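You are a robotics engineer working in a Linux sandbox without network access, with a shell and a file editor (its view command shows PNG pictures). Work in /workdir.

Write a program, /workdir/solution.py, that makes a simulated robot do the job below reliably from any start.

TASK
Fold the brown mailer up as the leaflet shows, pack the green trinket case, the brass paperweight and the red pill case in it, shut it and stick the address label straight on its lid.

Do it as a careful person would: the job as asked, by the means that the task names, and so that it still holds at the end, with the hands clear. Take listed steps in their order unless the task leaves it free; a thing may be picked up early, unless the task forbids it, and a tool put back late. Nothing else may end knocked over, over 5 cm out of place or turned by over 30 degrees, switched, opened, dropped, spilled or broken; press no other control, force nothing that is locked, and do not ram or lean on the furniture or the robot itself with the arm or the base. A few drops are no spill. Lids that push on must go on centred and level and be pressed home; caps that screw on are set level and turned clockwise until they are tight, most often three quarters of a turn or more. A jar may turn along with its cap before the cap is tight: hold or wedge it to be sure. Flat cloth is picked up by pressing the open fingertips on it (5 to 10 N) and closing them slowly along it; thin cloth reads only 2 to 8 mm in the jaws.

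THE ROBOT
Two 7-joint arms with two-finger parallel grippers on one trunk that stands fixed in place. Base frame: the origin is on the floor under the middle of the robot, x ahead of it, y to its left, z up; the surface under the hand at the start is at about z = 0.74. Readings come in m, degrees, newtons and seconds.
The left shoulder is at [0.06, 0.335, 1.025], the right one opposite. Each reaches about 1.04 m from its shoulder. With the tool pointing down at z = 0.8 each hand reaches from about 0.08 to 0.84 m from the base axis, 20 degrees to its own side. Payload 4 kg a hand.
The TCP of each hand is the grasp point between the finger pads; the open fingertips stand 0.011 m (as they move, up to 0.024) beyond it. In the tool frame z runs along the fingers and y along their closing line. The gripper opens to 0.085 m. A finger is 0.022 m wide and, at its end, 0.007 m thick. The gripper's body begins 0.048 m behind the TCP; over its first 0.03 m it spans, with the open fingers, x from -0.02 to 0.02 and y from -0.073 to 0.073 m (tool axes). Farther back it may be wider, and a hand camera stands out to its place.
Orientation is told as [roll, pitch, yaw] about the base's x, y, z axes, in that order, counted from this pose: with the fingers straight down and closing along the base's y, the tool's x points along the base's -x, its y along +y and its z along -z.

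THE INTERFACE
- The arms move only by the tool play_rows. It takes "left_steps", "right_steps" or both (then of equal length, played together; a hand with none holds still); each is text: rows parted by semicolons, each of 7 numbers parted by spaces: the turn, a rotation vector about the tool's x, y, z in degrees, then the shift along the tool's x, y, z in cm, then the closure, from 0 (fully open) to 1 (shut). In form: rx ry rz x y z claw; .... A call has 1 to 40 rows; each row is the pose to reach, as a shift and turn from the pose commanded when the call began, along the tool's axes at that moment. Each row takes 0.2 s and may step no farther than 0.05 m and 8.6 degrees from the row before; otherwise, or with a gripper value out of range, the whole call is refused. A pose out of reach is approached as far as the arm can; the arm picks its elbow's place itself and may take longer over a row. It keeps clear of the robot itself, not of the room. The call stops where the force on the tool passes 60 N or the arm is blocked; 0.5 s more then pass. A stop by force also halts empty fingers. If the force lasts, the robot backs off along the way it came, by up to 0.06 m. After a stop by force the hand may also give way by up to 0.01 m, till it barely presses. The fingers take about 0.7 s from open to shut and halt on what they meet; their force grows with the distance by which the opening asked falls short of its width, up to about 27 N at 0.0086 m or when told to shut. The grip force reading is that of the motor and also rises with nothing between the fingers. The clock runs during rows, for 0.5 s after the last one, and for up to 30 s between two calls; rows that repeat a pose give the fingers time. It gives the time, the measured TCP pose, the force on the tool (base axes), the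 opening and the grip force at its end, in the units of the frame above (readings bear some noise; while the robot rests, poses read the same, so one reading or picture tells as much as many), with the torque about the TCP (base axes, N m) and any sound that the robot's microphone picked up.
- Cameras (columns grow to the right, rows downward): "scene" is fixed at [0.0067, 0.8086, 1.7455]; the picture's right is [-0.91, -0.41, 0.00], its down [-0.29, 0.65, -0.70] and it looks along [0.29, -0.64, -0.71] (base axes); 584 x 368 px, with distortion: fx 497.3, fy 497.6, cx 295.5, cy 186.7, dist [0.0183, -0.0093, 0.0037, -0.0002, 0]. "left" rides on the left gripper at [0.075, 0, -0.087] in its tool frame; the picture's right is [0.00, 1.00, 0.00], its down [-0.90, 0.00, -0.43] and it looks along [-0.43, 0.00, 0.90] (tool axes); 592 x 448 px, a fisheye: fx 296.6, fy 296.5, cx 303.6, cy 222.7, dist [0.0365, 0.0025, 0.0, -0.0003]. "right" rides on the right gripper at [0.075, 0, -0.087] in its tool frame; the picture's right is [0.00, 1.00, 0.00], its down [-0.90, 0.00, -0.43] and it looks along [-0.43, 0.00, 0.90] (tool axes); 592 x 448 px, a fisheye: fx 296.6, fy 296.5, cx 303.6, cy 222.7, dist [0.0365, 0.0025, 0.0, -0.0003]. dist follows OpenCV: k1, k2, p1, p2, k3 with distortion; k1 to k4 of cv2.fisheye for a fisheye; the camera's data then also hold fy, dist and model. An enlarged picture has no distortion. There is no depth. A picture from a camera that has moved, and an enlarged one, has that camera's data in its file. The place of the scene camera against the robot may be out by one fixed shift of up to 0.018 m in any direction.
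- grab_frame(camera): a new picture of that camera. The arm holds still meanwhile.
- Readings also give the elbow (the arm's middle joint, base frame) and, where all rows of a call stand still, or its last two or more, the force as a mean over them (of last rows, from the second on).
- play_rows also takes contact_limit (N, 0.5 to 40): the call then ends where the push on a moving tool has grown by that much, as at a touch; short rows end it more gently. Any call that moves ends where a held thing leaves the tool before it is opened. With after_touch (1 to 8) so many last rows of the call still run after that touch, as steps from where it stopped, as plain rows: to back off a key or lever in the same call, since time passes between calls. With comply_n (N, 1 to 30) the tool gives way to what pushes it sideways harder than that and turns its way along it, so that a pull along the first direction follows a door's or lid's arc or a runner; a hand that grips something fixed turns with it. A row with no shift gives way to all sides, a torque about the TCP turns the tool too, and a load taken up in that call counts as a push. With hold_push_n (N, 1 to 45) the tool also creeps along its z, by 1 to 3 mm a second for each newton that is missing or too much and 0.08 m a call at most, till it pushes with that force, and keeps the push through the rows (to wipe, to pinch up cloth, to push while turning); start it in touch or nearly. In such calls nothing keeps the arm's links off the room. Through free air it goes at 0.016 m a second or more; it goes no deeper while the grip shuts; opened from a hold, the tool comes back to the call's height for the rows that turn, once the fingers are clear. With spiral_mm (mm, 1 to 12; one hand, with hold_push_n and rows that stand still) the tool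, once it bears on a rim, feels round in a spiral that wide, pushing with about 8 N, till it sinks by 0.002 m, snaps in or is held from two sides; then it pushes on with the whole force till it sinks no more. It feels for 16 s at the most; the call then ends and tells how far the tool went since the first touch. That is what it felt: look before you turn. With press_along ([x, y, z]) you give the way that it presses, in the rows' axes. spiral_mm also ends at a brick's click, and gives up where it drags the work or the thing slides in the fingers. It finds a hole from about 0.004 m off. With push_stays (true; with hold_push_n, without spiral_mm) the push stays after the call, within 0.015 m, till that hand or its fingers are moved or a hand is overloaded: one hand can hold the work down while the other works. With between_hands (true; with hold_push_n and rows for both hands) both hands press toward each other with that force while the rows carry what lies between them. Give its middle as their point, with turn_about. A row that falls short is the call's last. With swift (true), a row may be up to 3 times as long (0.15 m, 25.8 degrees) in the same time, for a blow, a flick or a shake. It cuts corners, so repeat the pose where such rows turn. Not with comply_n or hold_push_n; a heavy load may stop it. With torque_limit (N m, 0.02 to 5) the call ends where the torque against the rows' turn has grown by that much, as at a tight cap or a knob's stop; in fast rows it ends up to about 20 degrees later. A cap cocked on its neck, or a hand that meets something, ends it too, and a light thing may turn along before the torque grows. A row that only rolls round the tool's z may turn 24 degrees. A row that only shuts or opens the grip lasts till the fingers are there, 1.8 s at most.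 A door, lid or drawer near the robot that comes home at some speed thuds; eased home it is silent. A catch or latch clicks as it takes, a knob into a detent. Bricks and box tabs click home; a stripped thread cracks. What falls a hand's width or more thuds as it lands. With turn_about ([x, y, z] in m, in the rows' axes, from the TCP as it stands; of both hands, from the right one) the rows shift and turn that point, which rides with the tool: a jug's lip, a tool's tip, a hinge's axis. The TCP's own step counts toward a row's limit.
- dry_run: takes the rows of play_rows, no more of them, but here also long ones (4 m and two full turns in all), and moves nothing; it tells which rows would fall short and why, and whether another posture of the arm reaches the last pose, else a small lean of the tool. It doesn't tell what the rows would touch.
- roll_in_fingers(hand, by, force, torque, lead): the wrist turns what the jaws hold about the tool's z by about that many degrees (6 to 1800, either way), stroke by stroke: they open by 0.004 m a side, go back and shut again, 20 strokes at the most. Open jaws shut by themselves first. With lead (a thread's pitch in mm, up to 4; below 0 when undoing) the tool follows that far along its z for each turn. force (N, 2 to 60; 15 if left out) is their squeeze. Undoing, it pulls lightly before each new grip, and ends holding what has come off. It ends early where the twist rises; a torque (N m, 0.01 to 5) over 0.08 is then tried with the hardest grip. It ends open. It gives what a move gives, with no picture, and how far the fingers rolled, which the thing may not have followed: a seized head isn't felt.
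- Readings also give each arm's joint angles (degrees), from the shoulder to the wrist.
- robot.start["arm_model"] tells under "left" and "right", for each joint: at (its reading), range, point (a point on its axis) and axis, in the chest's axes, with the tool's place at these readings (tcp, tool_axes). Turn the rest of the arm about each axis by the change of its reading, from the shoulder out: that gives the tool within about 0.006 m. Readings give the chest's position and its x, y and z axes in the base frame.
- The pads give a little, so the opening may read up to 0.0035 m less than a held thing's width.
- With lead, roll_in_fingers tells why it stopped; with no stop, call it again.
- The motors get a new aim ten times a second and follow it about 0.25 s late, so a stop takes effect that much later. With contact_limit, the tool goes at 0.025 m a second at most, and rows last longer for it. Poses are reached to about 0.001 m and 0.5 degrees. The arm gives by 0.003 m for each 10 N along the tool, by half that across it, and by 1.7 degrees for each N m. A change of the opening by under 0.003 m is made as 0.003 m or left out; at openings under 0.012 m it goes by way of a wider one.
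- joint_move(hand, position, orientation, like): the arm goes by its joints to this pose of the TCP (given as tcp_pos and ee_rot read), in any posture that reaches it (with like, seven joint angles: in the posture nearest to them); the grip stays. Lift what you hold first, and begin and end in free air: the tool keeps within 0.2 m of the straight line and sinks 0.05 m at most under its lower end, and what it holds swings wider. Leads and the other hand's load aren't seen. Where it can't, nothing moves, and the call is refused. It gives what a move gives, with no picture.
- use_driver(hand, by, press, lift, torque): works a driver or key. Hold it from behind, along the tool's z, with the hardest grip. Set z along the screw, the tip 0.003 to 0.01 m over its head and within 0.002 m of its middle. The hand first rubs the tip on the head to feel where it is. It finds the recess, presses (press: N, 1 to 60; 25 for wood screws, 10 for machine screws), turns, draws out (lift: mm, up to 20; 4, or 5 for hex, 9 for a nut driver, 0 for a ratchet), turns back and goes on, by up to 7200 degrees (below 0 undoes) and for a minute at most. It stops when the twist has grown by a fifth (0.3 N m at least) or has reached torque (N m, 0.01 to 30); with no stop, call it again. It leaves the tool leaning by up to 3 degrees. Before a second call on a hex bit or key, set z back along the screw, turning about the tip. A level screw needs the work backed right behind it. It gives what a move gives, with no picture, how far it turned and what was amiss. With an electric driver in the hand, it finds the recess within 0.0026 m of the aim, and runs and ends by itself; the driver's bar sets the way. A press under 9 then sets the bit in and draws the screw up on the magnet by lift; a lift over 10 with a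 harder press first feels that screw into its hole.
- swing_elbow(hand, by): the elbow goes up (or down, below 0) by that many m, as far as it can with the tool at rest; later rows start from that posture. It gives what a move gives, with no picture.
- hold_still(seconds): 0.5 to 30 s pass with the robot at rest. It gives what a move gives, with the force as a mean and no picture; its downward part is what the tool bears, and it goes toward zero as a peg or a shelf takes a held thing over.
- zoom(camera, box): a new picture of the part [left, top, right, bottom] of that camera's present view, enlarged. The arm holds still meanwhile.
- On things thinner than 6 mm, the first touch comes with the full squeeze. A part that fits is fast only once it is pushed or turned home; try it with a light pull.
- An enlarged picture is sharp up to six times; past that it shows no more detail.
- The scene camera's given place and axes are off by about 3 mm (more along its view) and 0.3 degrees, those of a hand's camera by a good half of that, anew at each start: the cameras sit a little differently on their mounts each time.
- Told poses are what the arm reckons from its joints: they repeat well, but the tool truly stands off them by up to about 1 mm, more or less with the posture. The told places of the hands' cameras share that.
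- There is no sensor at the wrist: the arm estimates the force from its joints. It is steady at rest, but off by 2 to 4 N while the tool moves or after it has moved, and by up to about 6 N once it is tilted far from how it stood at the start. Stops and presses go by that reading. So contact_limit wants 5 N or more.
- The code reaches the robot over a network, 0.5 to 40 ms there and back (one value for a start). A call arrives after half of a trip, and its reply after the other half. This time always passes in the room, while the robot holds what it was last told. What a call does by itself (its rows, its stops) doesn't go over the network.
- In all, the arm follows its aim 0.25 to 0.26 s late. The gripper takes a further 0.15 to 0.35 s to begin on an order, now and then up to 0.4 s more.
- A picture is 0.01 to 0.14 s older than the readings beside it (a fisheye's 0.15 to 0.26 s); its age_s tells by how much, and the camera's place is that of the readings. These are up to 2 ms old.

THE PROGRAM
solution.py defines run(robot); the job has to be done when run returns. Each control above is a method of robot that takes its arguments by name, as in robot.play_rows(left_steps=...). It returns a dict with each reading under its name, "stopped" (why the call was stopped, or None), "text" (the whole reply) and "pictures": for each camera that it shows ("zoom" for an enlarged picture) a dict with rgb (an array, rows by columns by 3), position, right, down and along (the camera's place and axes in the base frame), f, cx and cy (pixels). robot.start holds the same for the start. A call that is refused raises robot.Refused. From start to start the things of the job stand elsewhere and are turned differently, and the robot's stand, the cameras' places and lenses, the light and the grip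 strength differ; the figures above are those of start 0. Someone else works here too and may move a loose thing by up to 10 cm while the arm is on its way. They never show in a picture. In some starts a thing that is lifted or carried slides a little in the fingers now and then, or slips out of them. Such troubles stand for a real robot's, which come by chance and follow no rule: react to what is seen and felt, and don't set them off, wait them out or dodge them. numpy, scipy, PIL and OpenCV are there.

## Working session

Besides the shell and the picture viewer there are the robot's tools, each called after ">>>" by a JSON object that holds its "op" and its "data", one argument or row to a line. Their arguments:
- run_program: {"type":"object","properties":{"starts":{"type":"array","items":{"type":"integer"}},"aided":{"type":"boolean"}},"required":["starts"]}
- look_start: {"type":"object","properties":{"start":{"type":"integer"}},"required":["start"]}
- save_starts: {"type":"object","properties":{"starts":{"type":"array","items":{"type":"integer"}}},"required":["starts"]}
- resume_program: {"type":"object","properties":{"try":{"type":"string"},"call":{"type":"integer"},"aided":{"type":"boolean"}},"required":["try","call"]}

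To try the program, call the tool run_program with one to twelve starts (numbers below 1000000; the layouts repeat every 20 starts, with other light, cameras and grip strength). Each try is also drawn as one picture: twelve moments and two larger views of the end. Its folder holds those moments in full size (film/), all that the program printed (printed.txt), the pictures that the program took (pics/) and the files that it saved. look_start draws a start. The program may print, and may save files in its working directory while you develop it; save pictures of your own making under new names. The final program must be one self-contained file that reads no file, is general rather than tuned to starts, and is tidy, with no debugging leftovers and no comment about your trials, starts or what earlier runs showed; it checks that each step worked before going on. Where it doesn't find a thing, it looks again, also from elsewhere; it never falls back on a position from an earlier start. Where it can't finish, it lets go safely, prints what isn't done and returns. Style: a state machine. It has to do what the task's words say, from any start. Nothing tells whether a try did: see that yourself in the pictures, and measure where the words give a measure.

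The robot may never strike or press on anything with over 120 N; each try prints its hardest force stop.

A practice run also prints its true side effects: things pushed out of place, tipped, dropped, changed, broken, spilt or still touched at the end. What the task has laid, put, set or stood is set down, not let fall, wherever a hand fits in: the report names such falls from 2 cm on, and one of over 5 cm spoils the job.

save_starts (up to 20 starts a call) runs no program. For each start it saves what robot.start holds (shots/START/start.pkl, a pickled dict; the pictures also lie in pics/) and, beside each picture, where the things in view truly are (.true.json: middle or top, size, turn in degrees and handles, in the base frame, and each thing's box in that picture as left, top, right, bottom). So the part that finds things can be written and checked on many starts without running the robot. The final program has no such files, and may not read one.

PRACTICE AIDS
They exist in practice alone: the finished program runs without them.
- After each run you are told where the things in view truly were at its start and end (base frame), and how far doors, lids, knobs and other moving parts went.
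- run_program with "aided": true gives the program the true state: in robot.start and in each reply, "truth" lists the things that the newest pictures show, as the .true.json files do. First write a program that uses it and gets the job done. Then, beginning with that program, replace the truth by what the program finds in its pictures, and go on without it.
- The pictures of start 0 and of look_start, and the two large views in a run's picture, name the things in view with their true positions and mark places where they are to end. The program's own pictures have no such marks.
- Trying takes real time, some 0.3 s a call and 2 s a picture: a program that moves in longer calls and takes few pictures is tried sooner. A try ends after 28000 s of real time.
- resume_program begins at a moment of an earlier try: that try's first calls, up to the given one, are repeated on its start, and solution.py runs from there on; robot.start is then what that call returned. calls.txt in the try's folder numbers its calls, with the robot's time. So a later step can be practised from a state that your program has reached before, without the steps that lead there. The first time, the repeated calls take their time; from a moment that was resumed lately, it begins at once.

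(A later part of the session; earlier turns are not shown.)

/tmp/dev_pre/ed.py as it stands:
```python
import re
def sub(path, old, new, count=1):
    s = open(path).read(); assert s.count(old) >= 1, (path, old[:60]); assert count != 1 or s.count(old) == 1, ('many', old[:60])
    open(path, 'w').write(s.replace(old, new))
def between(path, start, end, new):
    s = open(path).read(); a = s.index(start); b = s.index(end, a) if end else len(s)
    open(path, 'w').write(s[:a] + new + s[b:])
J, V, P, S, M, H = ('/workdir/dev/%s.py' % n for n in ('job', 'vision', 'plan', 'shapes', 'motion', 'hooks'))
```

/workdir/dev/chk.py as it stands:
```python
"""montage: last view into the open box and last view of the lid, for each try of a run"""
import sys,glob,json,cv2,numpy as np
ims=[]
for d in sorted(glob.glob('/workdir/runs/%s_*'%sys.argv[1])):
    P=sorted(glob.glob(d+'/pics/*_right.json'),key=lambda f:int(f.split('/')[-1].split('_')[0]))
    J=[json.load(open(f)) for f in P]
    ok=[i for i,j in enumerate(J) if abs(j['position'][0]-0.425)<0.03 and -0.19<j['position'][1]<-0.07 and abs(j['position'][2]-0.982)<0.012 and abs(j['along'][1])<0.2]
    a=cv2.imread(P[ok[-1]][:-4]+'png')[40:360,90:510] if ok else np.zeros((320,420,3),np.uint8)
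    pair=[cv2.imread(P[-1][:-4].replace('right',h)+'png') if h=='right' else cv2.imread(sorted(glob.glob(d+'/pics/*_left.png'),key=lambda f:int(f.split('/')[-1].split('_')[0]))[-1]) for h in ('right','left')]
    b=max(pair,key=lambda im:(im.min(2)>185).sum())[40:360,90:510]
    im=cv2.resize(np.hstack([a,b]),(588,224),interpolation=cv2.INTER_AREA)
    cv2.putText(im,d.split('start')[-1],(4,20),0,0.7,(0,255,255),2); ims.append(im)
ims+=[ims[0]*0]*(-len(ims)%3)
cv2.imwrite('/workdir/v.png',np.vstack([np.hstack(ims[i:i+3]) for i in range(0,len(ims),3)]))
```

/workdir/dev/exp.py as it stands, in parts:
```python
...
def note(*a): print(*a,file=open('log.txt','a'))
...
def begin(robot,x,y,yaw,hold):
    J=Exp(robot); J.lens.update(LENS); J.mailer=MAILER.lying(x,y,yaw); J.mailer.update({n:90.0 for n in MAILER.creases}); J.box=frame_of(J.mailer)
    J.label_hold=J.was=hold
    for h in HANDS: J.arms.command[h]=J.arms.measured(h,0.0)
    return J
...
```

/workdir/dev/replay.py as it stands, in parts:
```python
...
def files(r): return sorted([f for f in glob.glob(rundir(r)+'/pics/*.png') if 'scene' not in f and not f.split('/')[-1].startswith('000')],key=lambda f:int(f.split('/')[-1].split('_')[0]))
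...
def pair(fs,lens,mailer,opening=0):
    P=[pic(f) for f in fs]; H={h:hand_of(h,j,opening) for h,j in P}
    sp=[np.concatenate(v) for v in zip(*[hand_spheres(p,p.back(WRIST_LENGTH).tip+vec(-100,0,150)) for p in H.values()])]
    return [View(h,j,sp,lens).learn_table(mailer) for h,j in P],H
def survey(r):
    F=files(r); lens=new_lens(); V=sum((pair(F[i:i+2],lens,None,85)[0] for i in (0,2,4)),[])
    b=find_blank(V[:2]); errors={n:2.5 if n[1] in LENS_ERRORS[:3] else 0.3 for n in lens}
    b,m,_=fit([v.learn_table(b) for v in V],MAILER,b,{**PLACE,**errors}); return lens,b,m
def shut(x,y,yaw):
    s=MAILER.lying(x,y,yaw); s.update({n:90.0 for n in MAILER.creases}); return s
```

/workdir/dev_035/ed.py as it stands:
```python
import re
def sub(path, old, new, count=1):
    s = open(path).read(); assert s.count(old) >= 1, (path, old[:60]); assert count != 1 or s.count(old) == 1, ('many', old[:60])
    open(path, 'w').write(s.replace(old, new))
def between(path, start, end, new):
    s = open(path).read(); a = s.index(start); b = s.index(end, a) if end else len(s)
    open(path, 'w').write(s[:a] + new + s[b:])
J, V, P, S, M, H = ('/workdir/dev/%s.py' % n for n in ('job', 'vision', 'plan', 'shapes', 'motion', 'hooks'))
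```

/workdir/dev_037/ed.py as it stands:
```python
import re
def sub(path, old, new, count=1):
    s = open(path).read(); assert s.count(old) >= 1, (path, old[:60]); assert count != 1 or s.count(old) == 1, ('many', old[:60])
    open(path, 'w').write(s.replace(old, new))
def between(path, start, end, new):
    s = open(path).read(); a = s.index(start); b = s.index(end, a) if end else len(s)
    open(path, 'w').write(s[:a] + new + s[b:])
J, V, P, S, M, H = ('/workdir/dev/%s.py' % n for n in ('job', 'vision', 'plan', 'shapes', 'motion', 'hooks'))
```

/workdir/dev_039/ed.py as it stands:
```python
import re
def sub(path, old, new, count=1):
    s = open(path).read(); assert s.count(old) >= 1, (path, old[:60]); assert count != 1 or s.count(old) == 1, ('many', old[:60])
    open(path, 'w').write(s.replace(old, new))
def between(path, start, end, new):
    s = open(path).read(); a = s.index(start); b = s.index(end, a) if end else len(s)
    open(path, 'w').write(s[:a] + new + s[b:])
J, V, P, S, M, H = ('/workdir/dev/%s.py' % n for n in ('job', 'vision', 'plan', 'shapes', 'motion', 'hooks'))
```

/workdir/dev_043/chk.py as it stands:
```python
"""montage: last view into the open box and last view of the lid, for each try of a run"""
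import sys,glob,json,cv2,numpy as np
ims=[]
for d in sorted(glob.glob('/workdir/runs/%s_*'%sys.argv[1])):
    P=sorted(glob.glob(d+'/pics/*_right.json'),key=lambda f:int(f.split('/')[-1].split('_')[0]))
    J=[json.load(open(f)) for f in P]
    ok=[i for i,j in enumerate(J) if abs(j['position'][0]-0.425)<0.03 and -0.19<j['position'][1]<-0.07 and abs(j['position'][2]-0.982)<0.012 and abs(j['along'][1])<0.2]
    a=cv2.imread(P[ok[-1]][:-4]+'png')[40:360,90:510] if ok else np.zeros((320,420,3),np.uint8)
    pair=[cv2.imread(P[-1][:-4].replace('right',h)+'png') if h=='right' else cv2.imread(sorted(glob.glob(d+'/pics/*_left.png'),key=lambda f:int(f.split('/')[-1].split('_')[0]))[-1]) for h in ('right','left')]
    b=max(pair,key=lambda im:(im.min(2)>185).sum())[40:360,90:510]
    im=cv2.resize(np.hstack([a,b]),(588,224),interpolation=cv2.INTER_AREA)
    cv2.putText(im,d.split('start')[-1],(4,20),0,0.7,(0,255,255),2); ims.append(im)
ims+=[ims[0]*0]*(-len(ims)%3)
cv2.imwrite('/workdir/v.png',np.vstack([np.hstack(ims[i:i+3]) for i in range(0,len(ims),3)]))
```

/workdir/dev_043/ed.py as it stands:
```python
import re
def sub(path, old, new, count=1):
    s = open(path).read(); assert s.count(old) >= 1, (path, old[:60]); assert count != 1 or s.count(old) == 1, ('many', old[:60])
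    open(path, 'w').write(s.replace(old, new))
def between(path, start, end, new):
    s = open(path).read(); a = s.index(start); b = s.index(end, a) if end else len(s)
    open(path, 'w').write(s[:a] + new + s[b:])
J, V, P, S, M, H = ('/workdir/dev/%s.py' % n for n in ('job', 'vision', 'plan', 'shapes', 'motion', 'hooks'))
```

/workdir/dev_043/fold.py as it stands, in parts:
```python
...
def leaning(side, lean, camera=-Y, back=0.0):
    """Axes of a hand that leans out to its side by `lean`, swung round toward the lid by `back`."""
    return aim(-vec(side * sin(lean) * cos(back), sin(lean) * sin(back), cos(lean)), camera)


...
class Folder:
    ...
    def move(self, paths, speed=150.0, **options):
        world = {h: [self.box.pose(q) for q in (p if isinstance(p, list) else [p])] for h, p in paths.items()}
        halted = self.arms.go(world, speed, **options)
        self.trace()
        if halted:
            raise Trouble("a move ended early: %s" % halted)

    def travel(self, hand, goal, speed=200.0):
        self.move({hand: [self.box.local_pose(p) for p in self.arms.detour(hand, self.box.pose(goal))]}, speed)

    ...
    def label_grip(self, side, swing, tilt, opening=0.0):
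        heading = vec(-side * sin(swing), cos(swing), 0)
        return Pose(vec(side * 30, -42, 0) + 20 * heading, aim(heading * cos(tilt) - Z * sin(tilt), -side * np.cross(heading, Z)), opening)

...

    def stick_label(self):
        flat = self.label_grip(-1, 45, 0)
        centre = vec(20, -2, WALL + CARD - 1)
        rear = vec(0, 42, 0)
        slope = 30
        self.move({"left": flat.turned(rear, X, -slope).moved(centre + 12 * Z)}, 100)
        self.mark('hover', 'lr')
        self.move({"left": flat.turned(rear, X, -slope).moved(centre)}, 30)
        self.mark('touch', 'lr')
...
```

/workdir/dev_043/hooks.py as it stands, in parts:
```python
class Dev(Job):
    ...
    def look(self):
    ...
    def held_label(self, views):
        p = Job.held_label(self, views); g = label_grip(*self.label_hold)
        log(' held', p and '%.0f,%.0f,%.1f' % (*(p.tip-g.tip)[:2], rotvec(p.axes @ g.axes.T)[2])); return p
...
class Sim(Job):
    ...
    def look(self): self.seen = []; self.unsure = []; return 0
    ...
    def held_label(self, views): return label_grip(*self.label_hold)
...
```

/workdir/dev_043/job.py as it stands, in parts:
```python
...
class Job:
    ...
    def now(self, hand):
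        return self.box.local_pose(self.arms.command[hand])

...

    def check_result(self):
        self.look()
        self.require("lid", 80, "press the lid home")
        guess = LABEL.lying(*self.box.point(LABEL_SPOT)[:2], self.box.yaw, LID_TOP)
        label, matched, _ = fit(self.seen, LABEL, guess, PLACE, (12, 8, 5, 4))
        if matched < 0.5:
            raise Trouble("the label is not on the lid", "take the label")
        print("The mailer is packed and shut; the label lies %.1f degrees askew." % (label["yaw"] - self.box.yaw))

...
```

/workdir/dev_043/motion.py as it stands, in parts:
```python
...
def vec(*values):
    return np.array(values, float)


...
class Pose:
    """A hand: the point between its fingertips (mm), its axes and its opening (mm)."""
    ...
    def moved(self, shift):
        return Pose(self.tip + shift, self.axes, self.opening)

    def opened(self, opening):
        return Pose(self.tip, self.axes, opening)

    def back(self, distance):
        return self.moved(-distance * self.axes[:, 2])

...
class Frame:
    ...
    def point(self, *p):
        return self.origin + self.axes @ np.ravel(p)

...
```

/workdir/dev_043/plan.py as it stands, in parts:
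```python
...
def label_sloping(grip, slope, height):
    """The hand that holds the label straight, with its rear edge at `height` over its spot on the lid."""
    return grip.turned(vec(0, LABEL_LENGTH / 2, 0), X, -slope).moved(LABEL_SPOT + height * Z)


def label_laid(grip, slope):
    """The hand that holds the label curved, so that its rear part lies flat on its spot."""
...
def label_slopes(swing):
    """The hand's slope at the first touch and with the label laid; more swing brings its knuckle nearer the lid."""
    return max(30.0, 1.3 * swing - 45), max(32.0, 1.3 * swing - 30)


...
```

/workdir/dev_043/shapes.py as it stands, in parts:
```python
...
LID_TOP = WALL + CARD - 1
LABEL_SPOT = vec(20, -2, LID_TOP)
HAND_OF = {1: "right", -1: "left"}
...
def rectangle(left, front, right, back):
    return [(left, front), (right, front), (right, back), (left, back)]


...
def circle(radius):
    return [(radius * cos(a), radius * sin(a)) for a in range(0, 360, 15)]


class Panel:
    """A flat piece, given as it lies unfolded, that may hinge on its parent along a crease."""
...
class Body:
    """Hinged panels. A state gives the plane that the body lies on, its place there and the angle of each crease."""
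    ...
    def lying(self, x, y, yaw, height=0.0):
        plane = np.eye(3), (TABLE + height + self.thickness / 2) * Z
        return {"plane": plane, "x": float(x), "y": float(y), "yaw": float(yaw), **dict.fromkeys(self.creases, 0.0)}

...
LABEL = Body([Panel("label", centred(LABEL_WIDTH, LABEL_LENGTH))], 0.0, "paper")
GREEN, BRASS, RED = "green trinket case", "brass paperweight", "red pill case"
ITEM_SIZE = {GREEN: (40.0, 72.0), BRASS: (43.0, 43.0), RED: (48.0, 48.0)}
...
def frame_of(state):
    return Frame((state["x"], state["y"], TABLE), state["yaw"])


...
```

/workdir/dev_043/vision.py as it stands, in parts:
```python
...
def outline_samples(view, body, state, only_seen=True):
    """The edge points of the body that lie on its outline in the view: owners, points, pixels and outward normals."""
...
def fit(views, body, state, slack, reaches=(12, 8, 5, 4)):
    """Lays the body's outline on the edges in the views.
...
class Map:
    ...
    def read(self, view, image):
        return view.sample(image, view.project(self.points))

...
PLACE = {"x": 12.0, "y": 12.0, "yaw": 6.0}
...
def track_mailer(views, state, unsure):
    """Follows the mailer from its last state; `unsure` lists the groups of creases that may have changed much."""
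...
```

View /workdir/v.png

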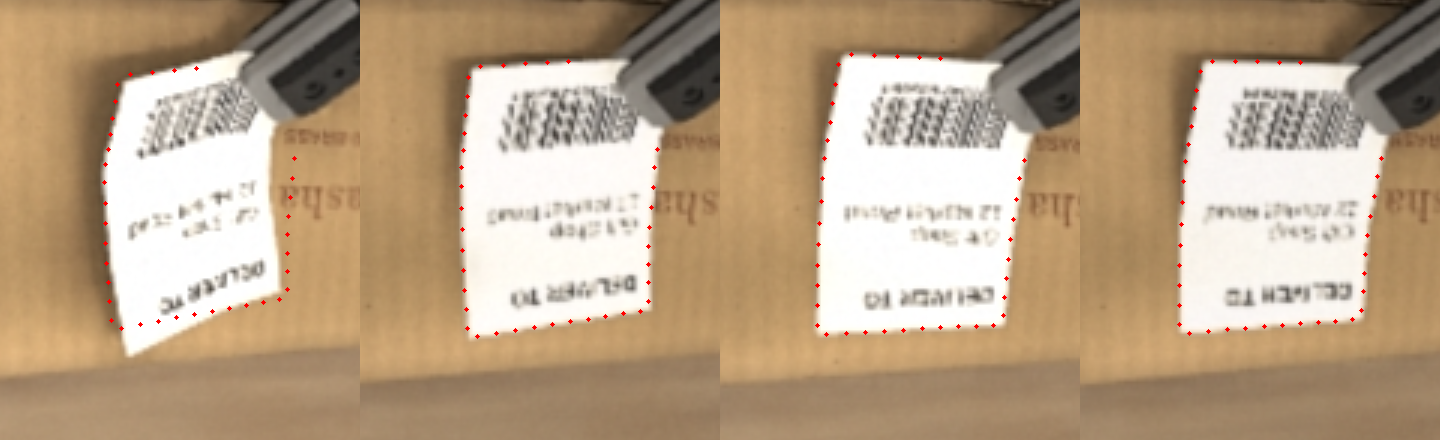

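```bash
cd /workdir && cat > /tmp/e.py <<'E'
exec(open('/workdir/dev/ed.py').read())
sub(S,'''GREEN, BRASS, RED =''','''BENT_LABEL = Body([Panel("rear", rectangle(-30, 18, 30, 42)),
                   Panel("middle", rectangle(-30, -8, 30, 18), "rear", (0, 18), (0, -1)),
                   Panel("front", rectangle(-30, -42, 30, -8), "middle", (0, -8), (0, -1))], 0.0, "paper")
GREEN, BRASS, RED =''')
between(J,'    def stick_label(self):','    def check_result','''    def lies_straight(self, slope):
        """Tells whether the label, whose front is still held at `slope`, lies flat and square on the lid."""
        self.look()
        guess = BENT_LABEL.lying(*self.box.point(LABEL_SPOT)[:2], self.box.yaw, LID_TOP)
        guess.update(middle=slope / 3, front=slope / 2)
        label, matched, _ = fit(self.seen, BENT_LABEL, guess, {**PLACE, "middle": 10.0, "front": 10.0})
        return matched > 0.75 and abs(label["yaw"] - self.box.yaw) < 2.5

    def stick_label(self):
        """Lays the label on and tacks its rear end down; one that is askew is lifted off and laid again."""
        if not self.label_hold:
            return
        side, swing = self.label_hold
        hand, helper = HAND_OF[side], HAND_OF[-side]
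        grip, (slope, steep) = label_grip(side, swing), label_slopes(swing)

        def finger(x, y, z):
            return Pose(LABEL_SPOT + vec(-side * x, y, z), leaning(-side, 15))

        self.travel({hand: label_sloping(grip, slope, 50), helper: finger(70, 35, 135)}, 170)
        self.look()
        self.move({hand: label_sloping(grip, slope, 14)}, 100)
        for tries_left in (2, 1, 0):
            self.look()
            grip = self.held_label(self.seen) or grip
            self.move({hand: [*(label_sloping(grip, slope, h) for h in (12, 0)), label_laid(grip, steep)]}, 30)
            stays = not tries_left or self.lies_straight(steep)
            self.move({helper: [finger(2, 42, 55), finger(2, 33, 9)]}, 140)
            self.move({helper: finger(2, 33, -7)}, 30)
            if stays:
                break
            self.move({helper: [finger(2, 33, 30), finger(70, 35, 135)]}, 100)
            self.move({hand: [label_sloping(grip, slope, h).moved(0.3 * h * Y) for h in (0, 8, 20)]}, 20)
        self.label_hold, self.presser, loose = None, -side, self.now(hand).opened(12)
        self.move({hand: [loose] * 3 + [loose.back(35)]}, 30)
        self.travel({hand: Pose(vec(side * 170, -50, 190), leaning(side, 30, Y))})
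        self.move({helper: finger(2, 33, 60)}, 120)

    def press_label(self):
        """Dabs the label down all over, with a look in between, as the box may creep meanwhile."""
        side, hand = self.presser, HAND_OF[self.presser]
        above = Pose(LABEL_SPOT + vec(side * 50, 10, 130), leaning(side, 15))

        def finger(x, y, z):
            return Pose(LABEL_SPOT + vec(x, y, z), leaning(side, 0))

        for rows in ((32, 11), (-11, -32)):
            self.travel({hand: above})
            self.look()
            dabs = [(x * way, y) for way, y in zip((1, -1), rows) for x in (-24, -8, 8, 24)]
            way = [finger(x, y, z) for x, y in dabs for z in (7, 5, 1, -3, -7, -7, 7)]
            self.move({hand: [finger(*dabs[0], 25), *way, finger(*dabs[-1], 25)]}, 120)
        self.travel({hand: above})

''')
E
python3 /tmp/e.py && cat > /tmp/x4.py <<'E'
def run(robot):
    J=begin(robot,526,-72,-86.7,(-1,40))
    real_fit=fit
    def spy(views,body,*a):
        r=real_fit(views,body,*a)
        if body in (LABEL,BENT_LABEL): note('bent' if body is BENT_LABEL else 'flat',{k:round(v,1) for k,v in r[0].items() if k!='plane'},'m%.2f'%r[1],'box',np.round(J.box.origin[:2],1),round(J.box.yaw,1))
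        return r
    globals()['fit']=spy
    J.look()
    J.stick_label(); J.press_label(); J.check_result()
E
python3 dev/exp.py 043_112 /tmp/x4.py; sed -n 414,424p runs/043_start112/calls.txt
```

```text
414 663.3 s grab_frame
415 664.4 s play_rows
416 665.4 s hold_still
417 665.4 s grab_frame
418 665.4 s grab_frame
419 667.8 s play_rows
420 670.2 s play_rows
421 671.3 s play_rows
422 674.0 s play_rows
423 679.4 s play_rows
424 680.6 s play_rows
```

>>> {"op": "resume_program", "data": {
  "try": "043_start112",
  "call": 418
}}

```text
start 112: the program ran to its end; ended at 727 s after 36 calls; force stops 0; side effects: none; picture: runs/047_start112/film.png
truly, at the start (base frame, m): brown mailer middle [0.473, -0.004, 0.741], turned -103.0 degrees; green trinket case middle [0.748, -0.225, 0.748], turned 125.0 degrees; brown mailer inside top [0.477, -0.005, 0.743], turned -103.0 degrees; brass paperweight middle [0.552, -0.42, 0.748], turned 144.0 degrees; red pill case middle [0.379, -0.263, 0.749], turned 3.0 degrees; address label middle [0.642, 0.205, 0.815], turned -120.0 degrees; brown mailer right inner wall middle [0.428, -0.195, 0.741], turned to 0.0 degrees (shut 90.0, open 0.0); brown mailer right back ear middle [0.526, -0.145, 0.741], turned to 0.0 degrees (shut 90.0, open 0.0); brown mailer right wall top middle [0.435, -0.164, 0.741], turned to 0.0 degrees (shut 90.0, open 0.0); brown mailer right lid wing middle [0.613, -0.153, 0.741], turned to 0.0 degrees (shut 90.0, open 0.0); brown mailer right outer wall middle [0.442, -0.133, 0.741], turned to -0.0 degrees (shut 90.0, open 0.0); brown mailer left outer wall middle [0.503, 0.125, 0.741], turned to -0.0 degrees (shut 90.0, open 0.0); brown mailer left front ear middle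 [0.42, 0.137, 0.741], turned to -0.0 degrees (shut 90.0, open 0.0); brown mailer front wall middle [0.39, 0.016, 0.741], turned to 0.0 degrees (shut 90.0, open 0.0); brown mailer left wall top middle [0.511, 0.157, 0.741], turned to 0.0 degrees (shut 90.0, open 0.0); brown mailer left back ear middle [0.583, 0.098, 0.741], turned to 0.0 degrees (shut 90.0, open 0.0)
truly, at the end (base frame, m): brown mailer middle [0.526, -0.071, 0.741], turned -87.0 degrees; address label middle [0.523, -0.093, 0.799], turned -85.0 degrees; brown mailer right wall top middle [0.531, -0.171, 0.799], turned to 91.6 degrees (shut 90.0, open 0.0); brown mailer lid middle [0.526, -0.071, 0.797], turned to 91.5 degrees (shut 90.0, open 0.0); brown mailer right lid wing middle [0.531, -0.161, 0.776], turned to 94.8 degrees (shut 90.0, open 0.0); brown mailer left wall top middle [0.52, 0.029, 0.8], turned to 88.2 degrees (shut 90.0, open 0.0); brown mailer right inner wall middle [0.531, -0.167, 0.771], turned to 87.7 degrees (shut 90.0, open 0.0); brown mailer right outer wall middle [0.531, -0.174, 0.771], turned to 89.5 degrees (shut 90.0, open 0.0); brown mailer left outer wall middle [0.52, 0.032, 0.771], turned to 89.5 degrees (shut 90.0, open 0.0); brown mailer left lid wing middle [0.522, 0.019, 0.776], turned to 96.0 degrees (shut 90.0, open 0.0); brown mailer back wall middle [0.582, -0.068, 0.771], turned to 90.9 degrees (shut 90.0, open 0.0); brown mailer left inner wall middle [0.521, 0.025, 0.771], turned to 91.1 degrees (shut 90.0, open 0.0); brown mailer tuck flap middle [0.472, -0.074, 0.769], turned to 88.0 degrees (shut 90.0, open 0.0); brown mailer front wall middle [0.469, -0.074, 0.77], turned to 89.4 degrees (shut 90.0, open 0.0); label dispenser middle [0.707, 0.168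, 0.782], turned -120.0 degrees
truly, parts that move: brown mailer right inner wall turns from 90 (shut) to 0 (open) degrees: 0 at the start, 0 to 87.7 on the way, 87.7 at the end; brown mailer right back ear turns from 90 (shut) to 0 (open) degrees: 0 at the start, 0 to 0 on the way, 0 at the end; brown mailer right wall top turns from 90 (shut) to 0 (open) degrees: 0 at the start, 0 to 91.7 on the way, 91.6 at the end; brown mailer right lid wing turns from 90 (shut) to 0 (open) degrees: 0 at the start, 0 to 94.8 on the way, 94.8 at the end; brown mailer right outer wall turns from 90 (shut) to 0 (open) degrees: -0 at the start, -0 to 89.5 on the way, 89.5 at the end; brown mailer left outer wall turns from 90 (shut) to 0 (open) degrees: -0 at the start, -0 to 89.5 on the way, 89.5 at the end; brown mailer left front ear turns from 90 (shut) to 0 (open) degrees: -0 at the start, -0 to -0 on the way, -0 at the end; brown mailer front wall turns from 90 (shut) to 0 (open) degrees: 0 at the start, 0 to 89.4 on the way, 89.4 at the end
The mailer is packed and shut; the label lies 2.0 degrees askew.
```

```bash
cd /workdir && cat runs/047*/log.txt runs/047*/printed.txt; cat dev/{motion,shapes,vision,plan,job,main}.py > solution.py
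```

```text
flat {'x': -0.3, 'y': 1.5, 'yaw': -1.6, 'z': 0.3, 'pitch': -3.7, 'roll': -23.6} m1.00 box [525.2 -72.4] -86.6
bent {'x': 523.4, 'y': -94.8, 'yaw': -85.1, 'middle': 9.5, 'front': 18.1} m1.00 box [524.7 -71.9] -86.7
flat {'x': 523.8, 'y': -93.4, 'yaw': -85.0} m0.95 box [525.2 -71.3] -87.0
The mailer is packed and shut; the label lies 2.0 degrees askew.
```

```bash
cd /workdir; cat > /tmp/x5.py <<'E'
def run(robot):
    J=begin(robot,526,-72,-86.7,(-1,40))
    real_fit=fit; n=[0]
    def spy(views,body,*a):
        r=real_fit(views,body,*a)
        if body in (LABEL,BENT_LABEL): note('bent' if body is BENT_LABEL else 'flat',{k:round(v,1) for k,v in r[0].items() if k!='plane'},'m%.2f'%r[1],'box',np.round(J.box.origin[:2],1),round(J.box.yaw,1))
        if body is LABEL:
            n[0]+=1
            if n[0]<3: r[0]['yaw']+=(-6,6)[n[0]-1]
        return r
    globals()['fit']=spy
    J.look()
    J.stick_label(); J.press_label(); J.check_result()
E
python3 dev/exp.py 043_112 /tmp/x5.py
```

```text
(no output)
```

>>> {"op": "resume_program", "data": {
  "try": "043_start112",
  "call": 418
}}

```text
start 112: the program ran to its end; ended at 741 s after 47 calls; force stops 0; side effects: none; picture: runs/048_start112/film.png
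truly, at the start (base frame, m): brown mailer middle [0.473, -0.004, 0.741], turned -103.0 degrees; green trinket case middle [0.748, -0.225, 0.748], turned 125.0 degrees; brown mailer inside top [0.477, -0.005, 0.743], turned -103.0 degrees; brass paperweight middle [0.552, -0.42, 0.748], turned 144.0 degrees; red pill case middle [0.379, -0.263, 0.749], turned 3.0 degrees; address label middle [0.642, 0.205, 0.815], turned -120.0 degrees; brown mailer right inner wall middle [0.428, -0.195, 0.741], turned to 0.0 degrees (shut 90.0, open 0.0); brown mailer right back ear middle [0.526, -0.145, 0.741], turned to 0.0 degrees (shut 90.0, open 0.0); brown mailer right wall top middle [0.435, -0.164, 0.741], turned to 0.0 degrees (shut 90.0, open 0.0); brown mailer right lid wing middle [0.613, -0.153, 0.741], turned to 0.0 degrees (shut 90.0, open 0.0); brown mailer right outer wall middle [0.442, -0.133, 0.741], turned to -0.0 degrees (shut 90.0, open 0.0); brown mailer left outer wall middle [0.503, 0.125, 0.741], turned to -0.0 degrees (shut 90.0, open 0.0); brown mailer left front ear middle [0.42, 0.137, 0.741], turned to -0.0 degrees (shut 90.0, open 0.0); brown mailer front wall middle [0.39, 0.016, 0.741], turned to 0.0 degrees (shut 90.0, open 0.0); brown mailer left wall top middle [0.511, 0.157, 0.741], turned to 0.0 degrees (shut 90.0, open 0.0); brown mailer left back ear middle [0.583, 0.098, 0.741], turned to 0.0 degrees (shut 90.0, open 0.0)
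truly, at the end (base frame, m): brown mailer middle [0.522, -0.073, 0.741], turned -87.0 degrees; address label middle [0.519, -0.091, 0.799], turned -92.0 degrees; brown mailer right wall top middle [0.527, -0.173, 0.799], turned to 91.6 degrees (shut 90.0, open 0.0); brown mailer lid middle [0.522, -0.073, 0.797], turned to 91.5 degrees (shut 90.0, open 0.0); brown mailer right lid wing middle [0.527, -0.163, 0.776], turned to 94.8 degrees (shut 90.0, open 0.0); brown mailer left wall top middle [0.516, 0.027, 0.8], turned to 88.2 degrees (shut 90.0, open 0.0); brown mailer right inner wall middle [0.527, -0.169, 0.771], turned to 87.7 degrees (shut 90.0, open 0.0); brown mailer right outer wall middle [0.527, -0.176, 0.771], turned to 89.5 degrees (shut 90.0, open 0.0); brown mailer left outer wall middle [0.516, 0.031, 0.771], turned to 89.5 degrees (shut 90.0, open 0.0); brown mailer back wall middle [0.578, -0.07, 0.771], turned to 90.9 degrees (shut 90.0, open 0.0); brown mailer left lid wing middle [0.518, 0.017, 0.776], turned to 96.0 degrees (shut 90.0, open 0.0); brown mailer left inner wall middle [0.517, 0.024, 0.771], turned to 91.1 degrees (shut 90.0, open 0.0); brown mailer tuck flap middle [0.468, -0.076, 0.769], turned to 88.0 degrees (shut 90.0, open 0.0); brown mailer front wall middle [0.465, -0.076, 0.77], turned to 89.4 degrees (shut 90.0, open 0.0); label dispenser middle [0.707, 0.168, 0.782], turned -120.0 degrees
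truly, parts that move: brown mailer right inner wall turns from 90 (shut) to 0 (open) degrees: 0 at the start, 0 to 87.7 on the way, 87.7 at the end; brown mailer right back ear turns from 90 (shut) to 0 (open) degrees: 0 at the start, 0 to 0 on the way, 0 at the end; brown mailer right wall top turns from 90 (shut) to 0 (open) degrees: 0 at the start, 0 to 91.7 on the way, 91.6 at the end; brown mailer right lid wing turns from 90 (shut) to 0 (open) degrees: 0 at the start, 0 to 94.8 on the way, 94.8 at the end; brown mailer right outer wall turns from 90 (shut) to 0 (open) degrees: -0 at the start, -0 to 89.5 on the way, 89.5 at the end; brown mailer left outer wall turns from 90 (shut) to 0 (open) degrees: -0 at the start, -0 to 89.5 on the way, 89.5 at the end; brown mailer left front ear turns from 90 (shut) to 0 (open) degrees: -0 at the start, -0 to -0 on the way, -0 at the end; brown mailer front wall turns from 90 (shut) to 0 (open) degrees: 0 at the start, 0 to 89.4 on the way, 89.4 at the end
The mailer is packed and shut; the label lies -4.2 degrees askew.
```

```bash
cd /workdir && cat runs/048*/log.txt runs/048*/printed.txt; cat dev/{motion,shapes,vision,plan,job,main}.py > solution.py; python3 dev/chk.py 048
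```

```text
flat {'x': -0.4, 'y': 1.6, 'yaw': -1.1, 'z': 0.2, 'pitch': -3.6, 'roll': -23.0} m1.00 box [525.2 -72.4] -86.6
bent {'x': 523.5, 'y': -95.2, 'yaw': -79.8, 'middle': 8.4, 'front': 18.2} m1.00 box [524.  -72.9] -86.8
flat {'x': 1.0, 'y': 2.5, 'yaw': -1.0, 'z': 0.2, 'pitch': -4.0, 'roll': -22.4} m1.00 box [521.4 -73.4] -87.1
bent {'x': 519.7, 'y': -93.6, 'yaw': -87.7, 'middle': 14.9, 'front': 12.4} m0.85 box [521.1 -73.3] -86.8
flat {'x': 519.3, 'y': -91.8, 'yaw': -91.2} m0.92 box [521.2 -72.8] -87.0
The mailer is packed and shut; the label lies -4.2 degrees askew.
```

```bash
cd /workdir && cat > /tmp/f.py <<'E'
exec(open('/workdir/dev/replay.py').read())
lens,b,m=survey('043_112')
ims=[]
def test(run,n,true,tag):
    F=files(run); k=[i for i,f in enumerate(F) if f.split('/')[-1].startswith('%d_'%n)][0]
    s=shut(524,-72,-86.7)
    V,H=pair(F[k:k+2],lens,s)
    for _ in range(2): s,m=track_mailer(V,s,[])
    box=frame_of(s)
    for extra in ({},{'roll':3.},{'roll':3.,'z':1.5,'pitch':3.}):
        g={**BENT_LABEL.lying(*box.point(LABEL_SPOT)[:2],box.yaw,LID_TOP),'middle':10.7,'front':16.,**dict.fromkeys(extra,0.)}
        l,mm,d=fit(V,BENT_LABEL,g,{**PLACE,'middle':10.,'front':10.,**extra},(12,8,5,4))
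        print(tag,true,'yaw %.1f'%(l['yaw']-box.yaw),'%.0f %.0f m%.2f d%.2f'%(l['middle'],l['front'],mm,d['yaw']),{k:round(l[k],1) for k in extra})
        if not extra:
            v=V[1]; im=cv2.resize(cv2.imread(F[k+1]),None,fx=3,fy=3)
            o,p,e,nn=outline_samples(v,BENT_LABEL,l)
            for q in e: cv2.circle(im,tuple((q*3+1).astype(int)),2,(0,0,255),-1)
            c=(e.mean(0)*3).astype(int); ims.append(im[c[1]-220:c[1]+220,c[0]-180:c[0]+180])
for r in ('047_112','048_112'): print([f.split('/')[-1] for f in files(r)[-22:] if 'left' in f])
if len(sys.argv)>1:
    for a in sys.argv[1:]:
        r,n,t=a.split(','); test(r+'_112',int(n),t,r)
    cv2.imwrite('/workdir/v.png',np.hstack(ims))
E
python3 /tmp/f.py
```

```text
['471_left.png', '475_left.png', '479_left.png', '483_left.png', '492_left.png', '499_left.png', '505_left.png']
['471_left.png', '475_left.png', '479_left.png', '483_left.png', '490_left.png', '494_left.png', '504_left.png', '510_left.png', '517_left.png']
```

```bash
cd /workdir && python3 /tmp/f.py 047,483,1.9 048,483,7 048,494,-4.2 045,475,11.7 045,481,5.1 045,497,-0.3 | tail -18
```

```text
047 1.9 yaw 1.7 9 18 m1.00 d0.87 {}
047 1.9 yaw 1.7 10 20 m1.00 d0.87 {'roll': -1.4}
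047 1.9 yaw 1.6 10 19 m1.00 d0.86 {'roll': -1.3, 'z': 0.4, 'pitch': 1.3}
048 7 yaw 7.0 8 18 m1.00 d0.96 {}
048 7 yaw 7.0 9 19 m1.00 d0.96 {'roll': -1.1}
048 7 yaw 6.9 11 17 m1.00 d0.85 {'roll': -1.3, 'z': 0.3, 'pitch': 2.6}
048 -4.2 yaw -0.9 15 12 m0.85 d1.00 {}
048 -4.2 yaw -1.4 17 16 m0.98 d1.01 {'roll': -4.2}
048 -4.2 yaw -1.7 12 20 m1.00 d0.89 {'roll': -2.6, 'z': 1.0, 'pitch': -2.7}
045 11.7 yaw 6.9 14 20 m0.48 d1.56 {}
045 11.7 yaw 6.9 14 20 m0.48 d1.53 {'roll': -0.1}
045 11.7 yaw 9.2 13 20 m0.65 d1.52 {'roll': -2.5, 'z': 0.3, 'pitch': -6.7}
045 5.1 yaw 4.7 12 16 m1.00 d0.90 {}
045 5.1 yaw 4.9 12 18 m1.00 d0.87 {'roll': -1.8}
045 5.1 yaw 4.8 12 18 m1.00 d0.87 {'roll': -1.4, 'z': 0.5, 'pitch': 0.9}
045 -0.3 yaw -0.1 10 17 m1.00 d0.89 {}
045 -0.3 yaw -0.1 11 18 m1.00 d0.88 {'roll': -1.4}
045 -0.3 yaw -0.2 11 18 m1.00 d0.85 {'roll': -1.3, 'z': 0.5, 'pitch': 1.3}
```

View /workdir/v.png

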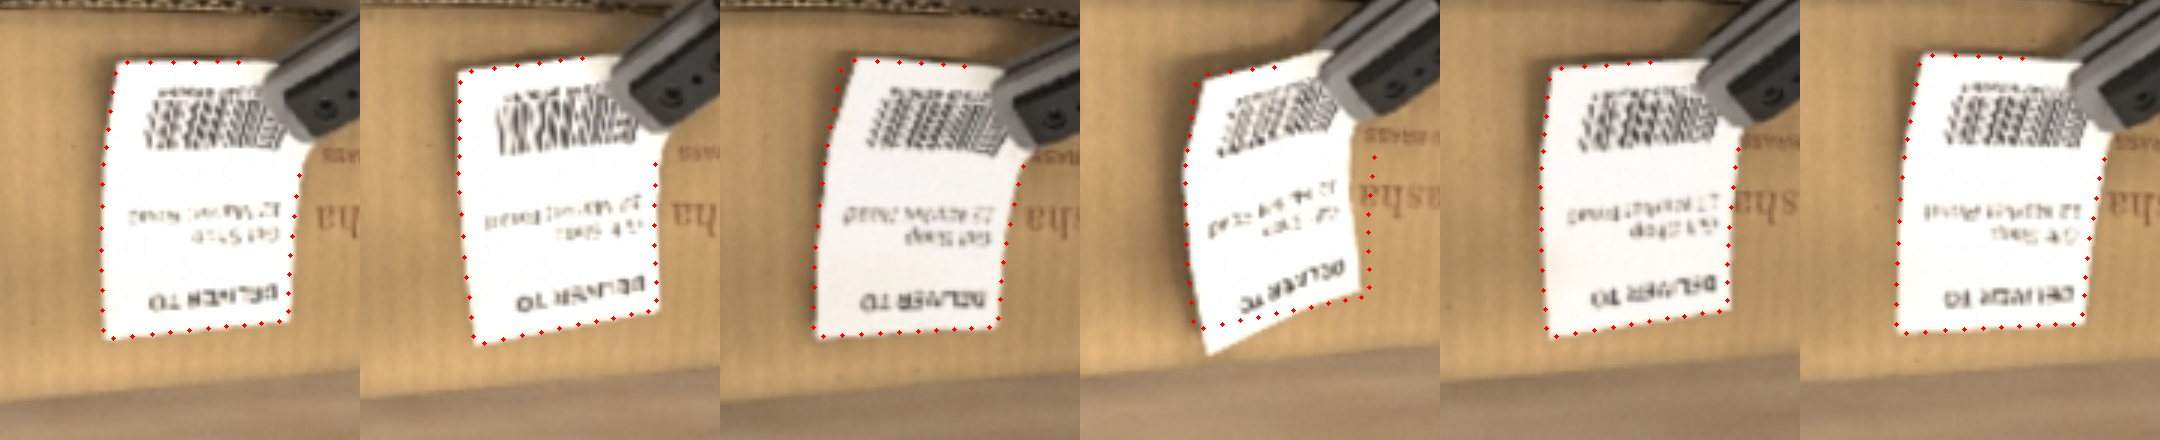

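```bash
cd /workdir; cat > /tmp/e.py <<'E'
exec(open('/workdir/dev/ed.py').read())
between(J,'''        self.travel({hand: label_sloping(grip, slope, 50), helper''','''        self.move({hand: [loose] * 3''','''        def tack():
            self.move({helper: [finger(2, 42, 55), finger(2, 33, 9)]}, 140)
            self.move({helper: finger(2, 33, -7)}, 30)

        self.travel({hand: label_sloping(grip, slope, 50), helper: finger(70, 35, 135)}, 170)
        self.look()
        self.move({hand: label_sloping(grip, slope, 14)}, 100)
        for tries_left in (2, 1, 0):
            self.look()
            grip = self.held_label(self.seen) or grip
            self.move({hand: [*(label_sloping(grip, slope, h) for h in (12, 0)), label_laid(grip, steep)]}, 30)
            tack()
            self.move({helper: [finger(2, 33, 30), finger(70, 35, 135)]}, 100)
            if self.lies_straight(steep) or not tries_left:
                break
            self.move({hand: [label_sloping(grip, slope, h).moved(0.3 * h * Y) for h in (0, 8, 20)]}, 20)
        tack()
        self.label_hold, self.presser, loose = None, -side, self.now(hand).opened(12)
''')
sub(J,'matched > 0.75 and abs(label["yaw"] - self.box.yaw) < 2.5','matched > 0.85 and abs(label["yaw"] - self.box.yaw) < 2.2')
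E
python3 /tmp/e.py; python3 dev/exp.py 043_112 /tmp/x5.py
```

```text
(no output)
```

>>> {"op": "resume_program", "data": {
  "try": "043_start112",
  "call": 418
}}

```text
start 112: the program ran to its end; ended at 757 s after 61 calls; force stops 0; side effects: none; picture: runs/049_start112/film.png
truly, at the start (base frame, m): brown mailer middle [0.473, -0.004, 0.741], turned -103.0 degrees; green trinket case middle [0.748, -0.225, 0.748], turned 125.0 degrees; brown mailer inside top [0.477, -0.005, 0.743], turned -103.0 degrees; brass paperweight middle [0.552, -0.42, 0.748], turned 144.0 degrees; red pill case middle [0.379, -0.263, 0.749], turned 3.0 degrees; address label middle [0.642, 0.205, 0.815], turned -120.0 degrees; brown mailer right inner wall middle [0.428, -0.195, 0.741], turned to 0.0 degrees (shut 90.0, open 0.0); brown mailer right back ear middle [0.526, -0.145, 0.741], turned to 0.0 degrees (shut 90.0, open 0.0); brown mailer right wall top middle [0.435, -0.164, 0.741], turned to 0.0 degrees (shut 90.0, open 0.0); brown mailer right lid wing middle [0.613, -0.153, 0.741], turned to 0.0 degrees (shut 90.0, open 0.0); brown mailer right outer wall middle [0.442, -0.133, 0.741], turned to -0.0 degrees (shut 90.0, open 0.0); brown mailer left outer wall middle [0.503, 0.125, 0.741], turned to -0.0 degrees (shut 90.0, open 0.0); brown mailer left front ear middle [0.42, 0.137, 0.741], turned to -0.0 degrees (shut 90.0, open 0.0); brown mailer front wall middle [0.39, 0.016, 0.741], turned to 0.0 degrees (shut 90.0, open 0.0); brown mailer left wall top middle [0.511, 0.157, 0.741], turned to 0.0 degrees (shut 90.0, open 0.0); brown mailer left back ear middle [0.583, 0.098, 0.741], turned to 0.0 degrees (shut 90.0, open 0.0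)
truly, at the end (base frame, m): brown mailer middle [0.526, -0.07, 0.741], turned -87.0 degrees; address label middle [0.527, -0.088, 0.799], turned -87.0 degrees; brown mailer right wall top middle [0.531, -0.17, 0.799], turned to 91.5 degrees (shut 90.0, open 0.0); brown mailer lid middle [0.526, -0.07, 0.797], turned to 91.5 degrees (shut 90.0, open 0.0); brown mailer right lid wing middle [0.531, -0.16, 0.776], turned to 94.8 degrees (shut 90.0, open 0.0); brown mailer left wall top middle [0.52, 0.03, 0.8], turned to 88.2 degrees (shut 90.0, open 0.0); brown mailer right inner wall middle [0.531, -0.166, 0.771], turned to 87.8 degrees (shut 90.0, open 0.0); brown mailer right outer wall middle [0.531, -0.174, 0.771], turned to 89.5 degrees (shut 90.0, open 0.0); brown mailer left outer wall middle [0.52, 0.033, 0.771], turned to 89.5 degrees (shut 90.0, open 0.0); brown mailer back wall middle [0.582, -0.067, 0.771], turned to 90.9 degrees (shut 90.0, open 0.0); brown mailer left lid wing middle [0.521, 0.02, 0.776], turned to 96.0 degrees (shut 90.0, open 0.0); brown mailer left inner wall middle [0.52, 0.026, 0.771], turned to 91.1 degrees (shut 90.0, open 0.0); brown mailer tuck flap middle [0.472, -0.073, 0.769], turned to 88.1 degrees (shut 90.0, open 0.0); brown mailer front wall middle [0.469, -0.073, 0.77], turned to 89.4 degrees (shut 90.0, open 0.0); label dispenser middle [0.707, 0.168, 0.782], turned -120.0 degrees
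truly, parts that move: brown mailer right inner wall turns from 90 (shut) to 0 (open) degrees: 0 at the start, 0 to 87.8 on the way, 87.8 at the end; brown mailer right back ear turns from 90 (shut) to 0 (open) degrees: 0 at the start, 0 to 0 on the way, 0 at the end; brown mailer right wall top turns from 90 (shut) to 0 (open) degrees: 0 at the start, 0 to 91.7 on the way, 91.5 at the end; brown mailer right lid wing turns from 90 (shut) to 0 (open) degrees: 0 at the start, 0 to 94.8 on the way, 94.8 at the end; brown mailer right outer wall turns from 90 (shut) to 0 (open) degrees: -0 at the start, -0 to 89.5 on the way, 89.5 at the end; brown mailer left outer wall turns from 90 (shut) to 0 (open) degrees: -0 at the start, -0 to 89.5 on the way, 89.5 at the end; brown mailer left front ear turns from 90 (shut) to 0 (open) degrees: -0 at the start, -0 to -0 on the way, -0 at the end; brown mailer front wall turns from 90 (shut) to 0 (open) degrees: 0 at the start, 0 to 89.4 on the way, 89.4 at the end
The mailer is packed and shut; the label lies 0.6 degrees askew.
```

```bash
cd /workdir && cat runs/049*/log.txt runs/049*/printed.txt; cat dev/{motion,shapes,vision,plan,job,main}.py > solution.py
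```

```text
flat {'x': -0.4, 'y': 1.6, 'yaw': -1.2, 'z': 0.3, 'pitch': -3.5, 'roll': -24.4} m1.00 box [525.1 -72.5] -86.7
bent {'x': 523.4, 'y': -100.0, 'yaw': -92.5, 'middle': 5.4, 'front': 17.8} m0.59 box [526.5 -68.5] -86.3
flat {'x': 3.3, 'y': -1.9, 'yaw': -4.5, 'z': 0.3, 'pitch': -4.3, 'roll': -1.2} m1.00 box [527.  -68.6] -86.6
bent {'x': 528.9, 'y': -88.6, 'yaw': -93.1, 'middle': 10.5, 'front': 17.0} m0.97 box [524.6 -70.2] -86.3
flat {'x': 3.7, 'y': -2.5, 'yaw': -4.6, 'z': 0.1, 'pitch': -4.2, 'roll': 2.9} m1.00 box [525.1 -70.5] -86.5
bent {'x': 527.0, 'y': -89.6, 'yaw': -86.0, 'middle': 11.4, 'front': 17.1} m0.98 box [524.4 -70.7] -86.7
flat {'x': 527.9, 'y': -88.6, 'yaw': -86.4} m0.95 box [525.1 -70.4] -87.0
The mailer is packed and shut; the label lies 0.6 degrees askew.
```

```bash
cd /workdir; rm -rf dev_049; cp -r dev dev_049; cat dev/{motion,shapes,vision,plan,job,main}.py > solution.py; awk 'length>120' solution.py; python3 -m pyflakes solution.py 2>&1 | head; python3 -c "import ast;ast.parse(open('solution.py').read())"; diff <(cat dev_043/{motion,shapes,vision,plan,job,main}.py) solution.py; grep -n "open(\|truth" solution.py
```

```text
python3.13: No module named pyflakes
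352a353,355
> BENT_LABEL = Body([Panel("rear", rectangle(-30, 18, 30, 42)),
>                    Panel("middle", rectangle(-30, -8, 30, 18), "rear", (0, 18), (0, -1)),
>                    Panel("front", rectangle(-30, -42, 30, -8), "middle", (0, -8), (0, -1))], 0.0, "paper")
1748a1752,1759
>     def lies_straight(self, slope):
>         """Tells whether the label, whose front is still held at `slope`, lies flat and square on the lid."""
>         self.look()
>         guess = BENT_LABEL.lying(*self.box.point(LABEL_SPOT)[:2], self.box.yaw, LID_TOP)
>         guess.update(middle=slope / 3, front=slope / 2)
>         label, matched, _ = fit(self.seen, BENT_LABEL, guess, {**PLACE, "middle": 10.0, "front": 10.0})
>         return matched > 0.85 and abs(label["yaw"] - self.box.yaw) < 2.2
> 
1749a1761
>         """Lays the label on and tacks its rear end down; one that is askew is lifted off and laid again."""
1758a1771,1774
>         def tack():
>             self.move({helper: [finger(2, 42, 55), finger(2, 33, 9)]}, 140)
>             self.move({helper: finger(2, 33, -7)}, 30)
> 
1762,1769c1778,1789
<         self.look()
<         grip = self.held_label(self.seen) or grip
<         laid = label_laid(grip, steep)
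<         self.move({hand: [label_sloping(grip, slope, 12), label_sloping(grip, slope, 0), laid]}, 30)
<         self.move({helper: [finger(2, 42, 55), finger(2, 33, 9)]}, 140)
<         self.move({helper: finger(2, 33, -7)}, 30)
<         self.label_hold, self.presser = None, -side
<         self.move({hand: [laid.opened(12)] * 3 + [laid.opened(12).back(35)]}, 30)
---
>         for tries_left in (2, 1, 0):
>             self.look()
>             grip = self.held_label(self.seen) or grip
>             self.move({hand: [*(label_sloping(grip, slope, h) for h in (12, 0)), label_laid(grip, steep)]}, 30)
>             tack()
>             self.move({helper: [finger(2, 33, 30), finger(70, 35, 135)]}, 100)
>             if self.lies_straight(steep) or not tries_left:
>                 break
>             self.move({hand: [label_sloping(grip, slope, h).moved(0.3 * h * Y) for h in (0, 8, 20)]}, 20)
>         tack()
>         self.label_hold, self.presser, loose = None, -side, self.now(hand).opened(12)
>         self.move({hand: [loose] * 3 + [loose.back(35)]}, 30)
1785c1805
<             way = [finger(x, y, z) for x, y in dabs for z in (7, 7, -7, -7, 7)]
---
>             way = [finger(x, y, z) for x, y in dabs for z in (7, 5, 1, -3, -7, -7, 7)]
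```

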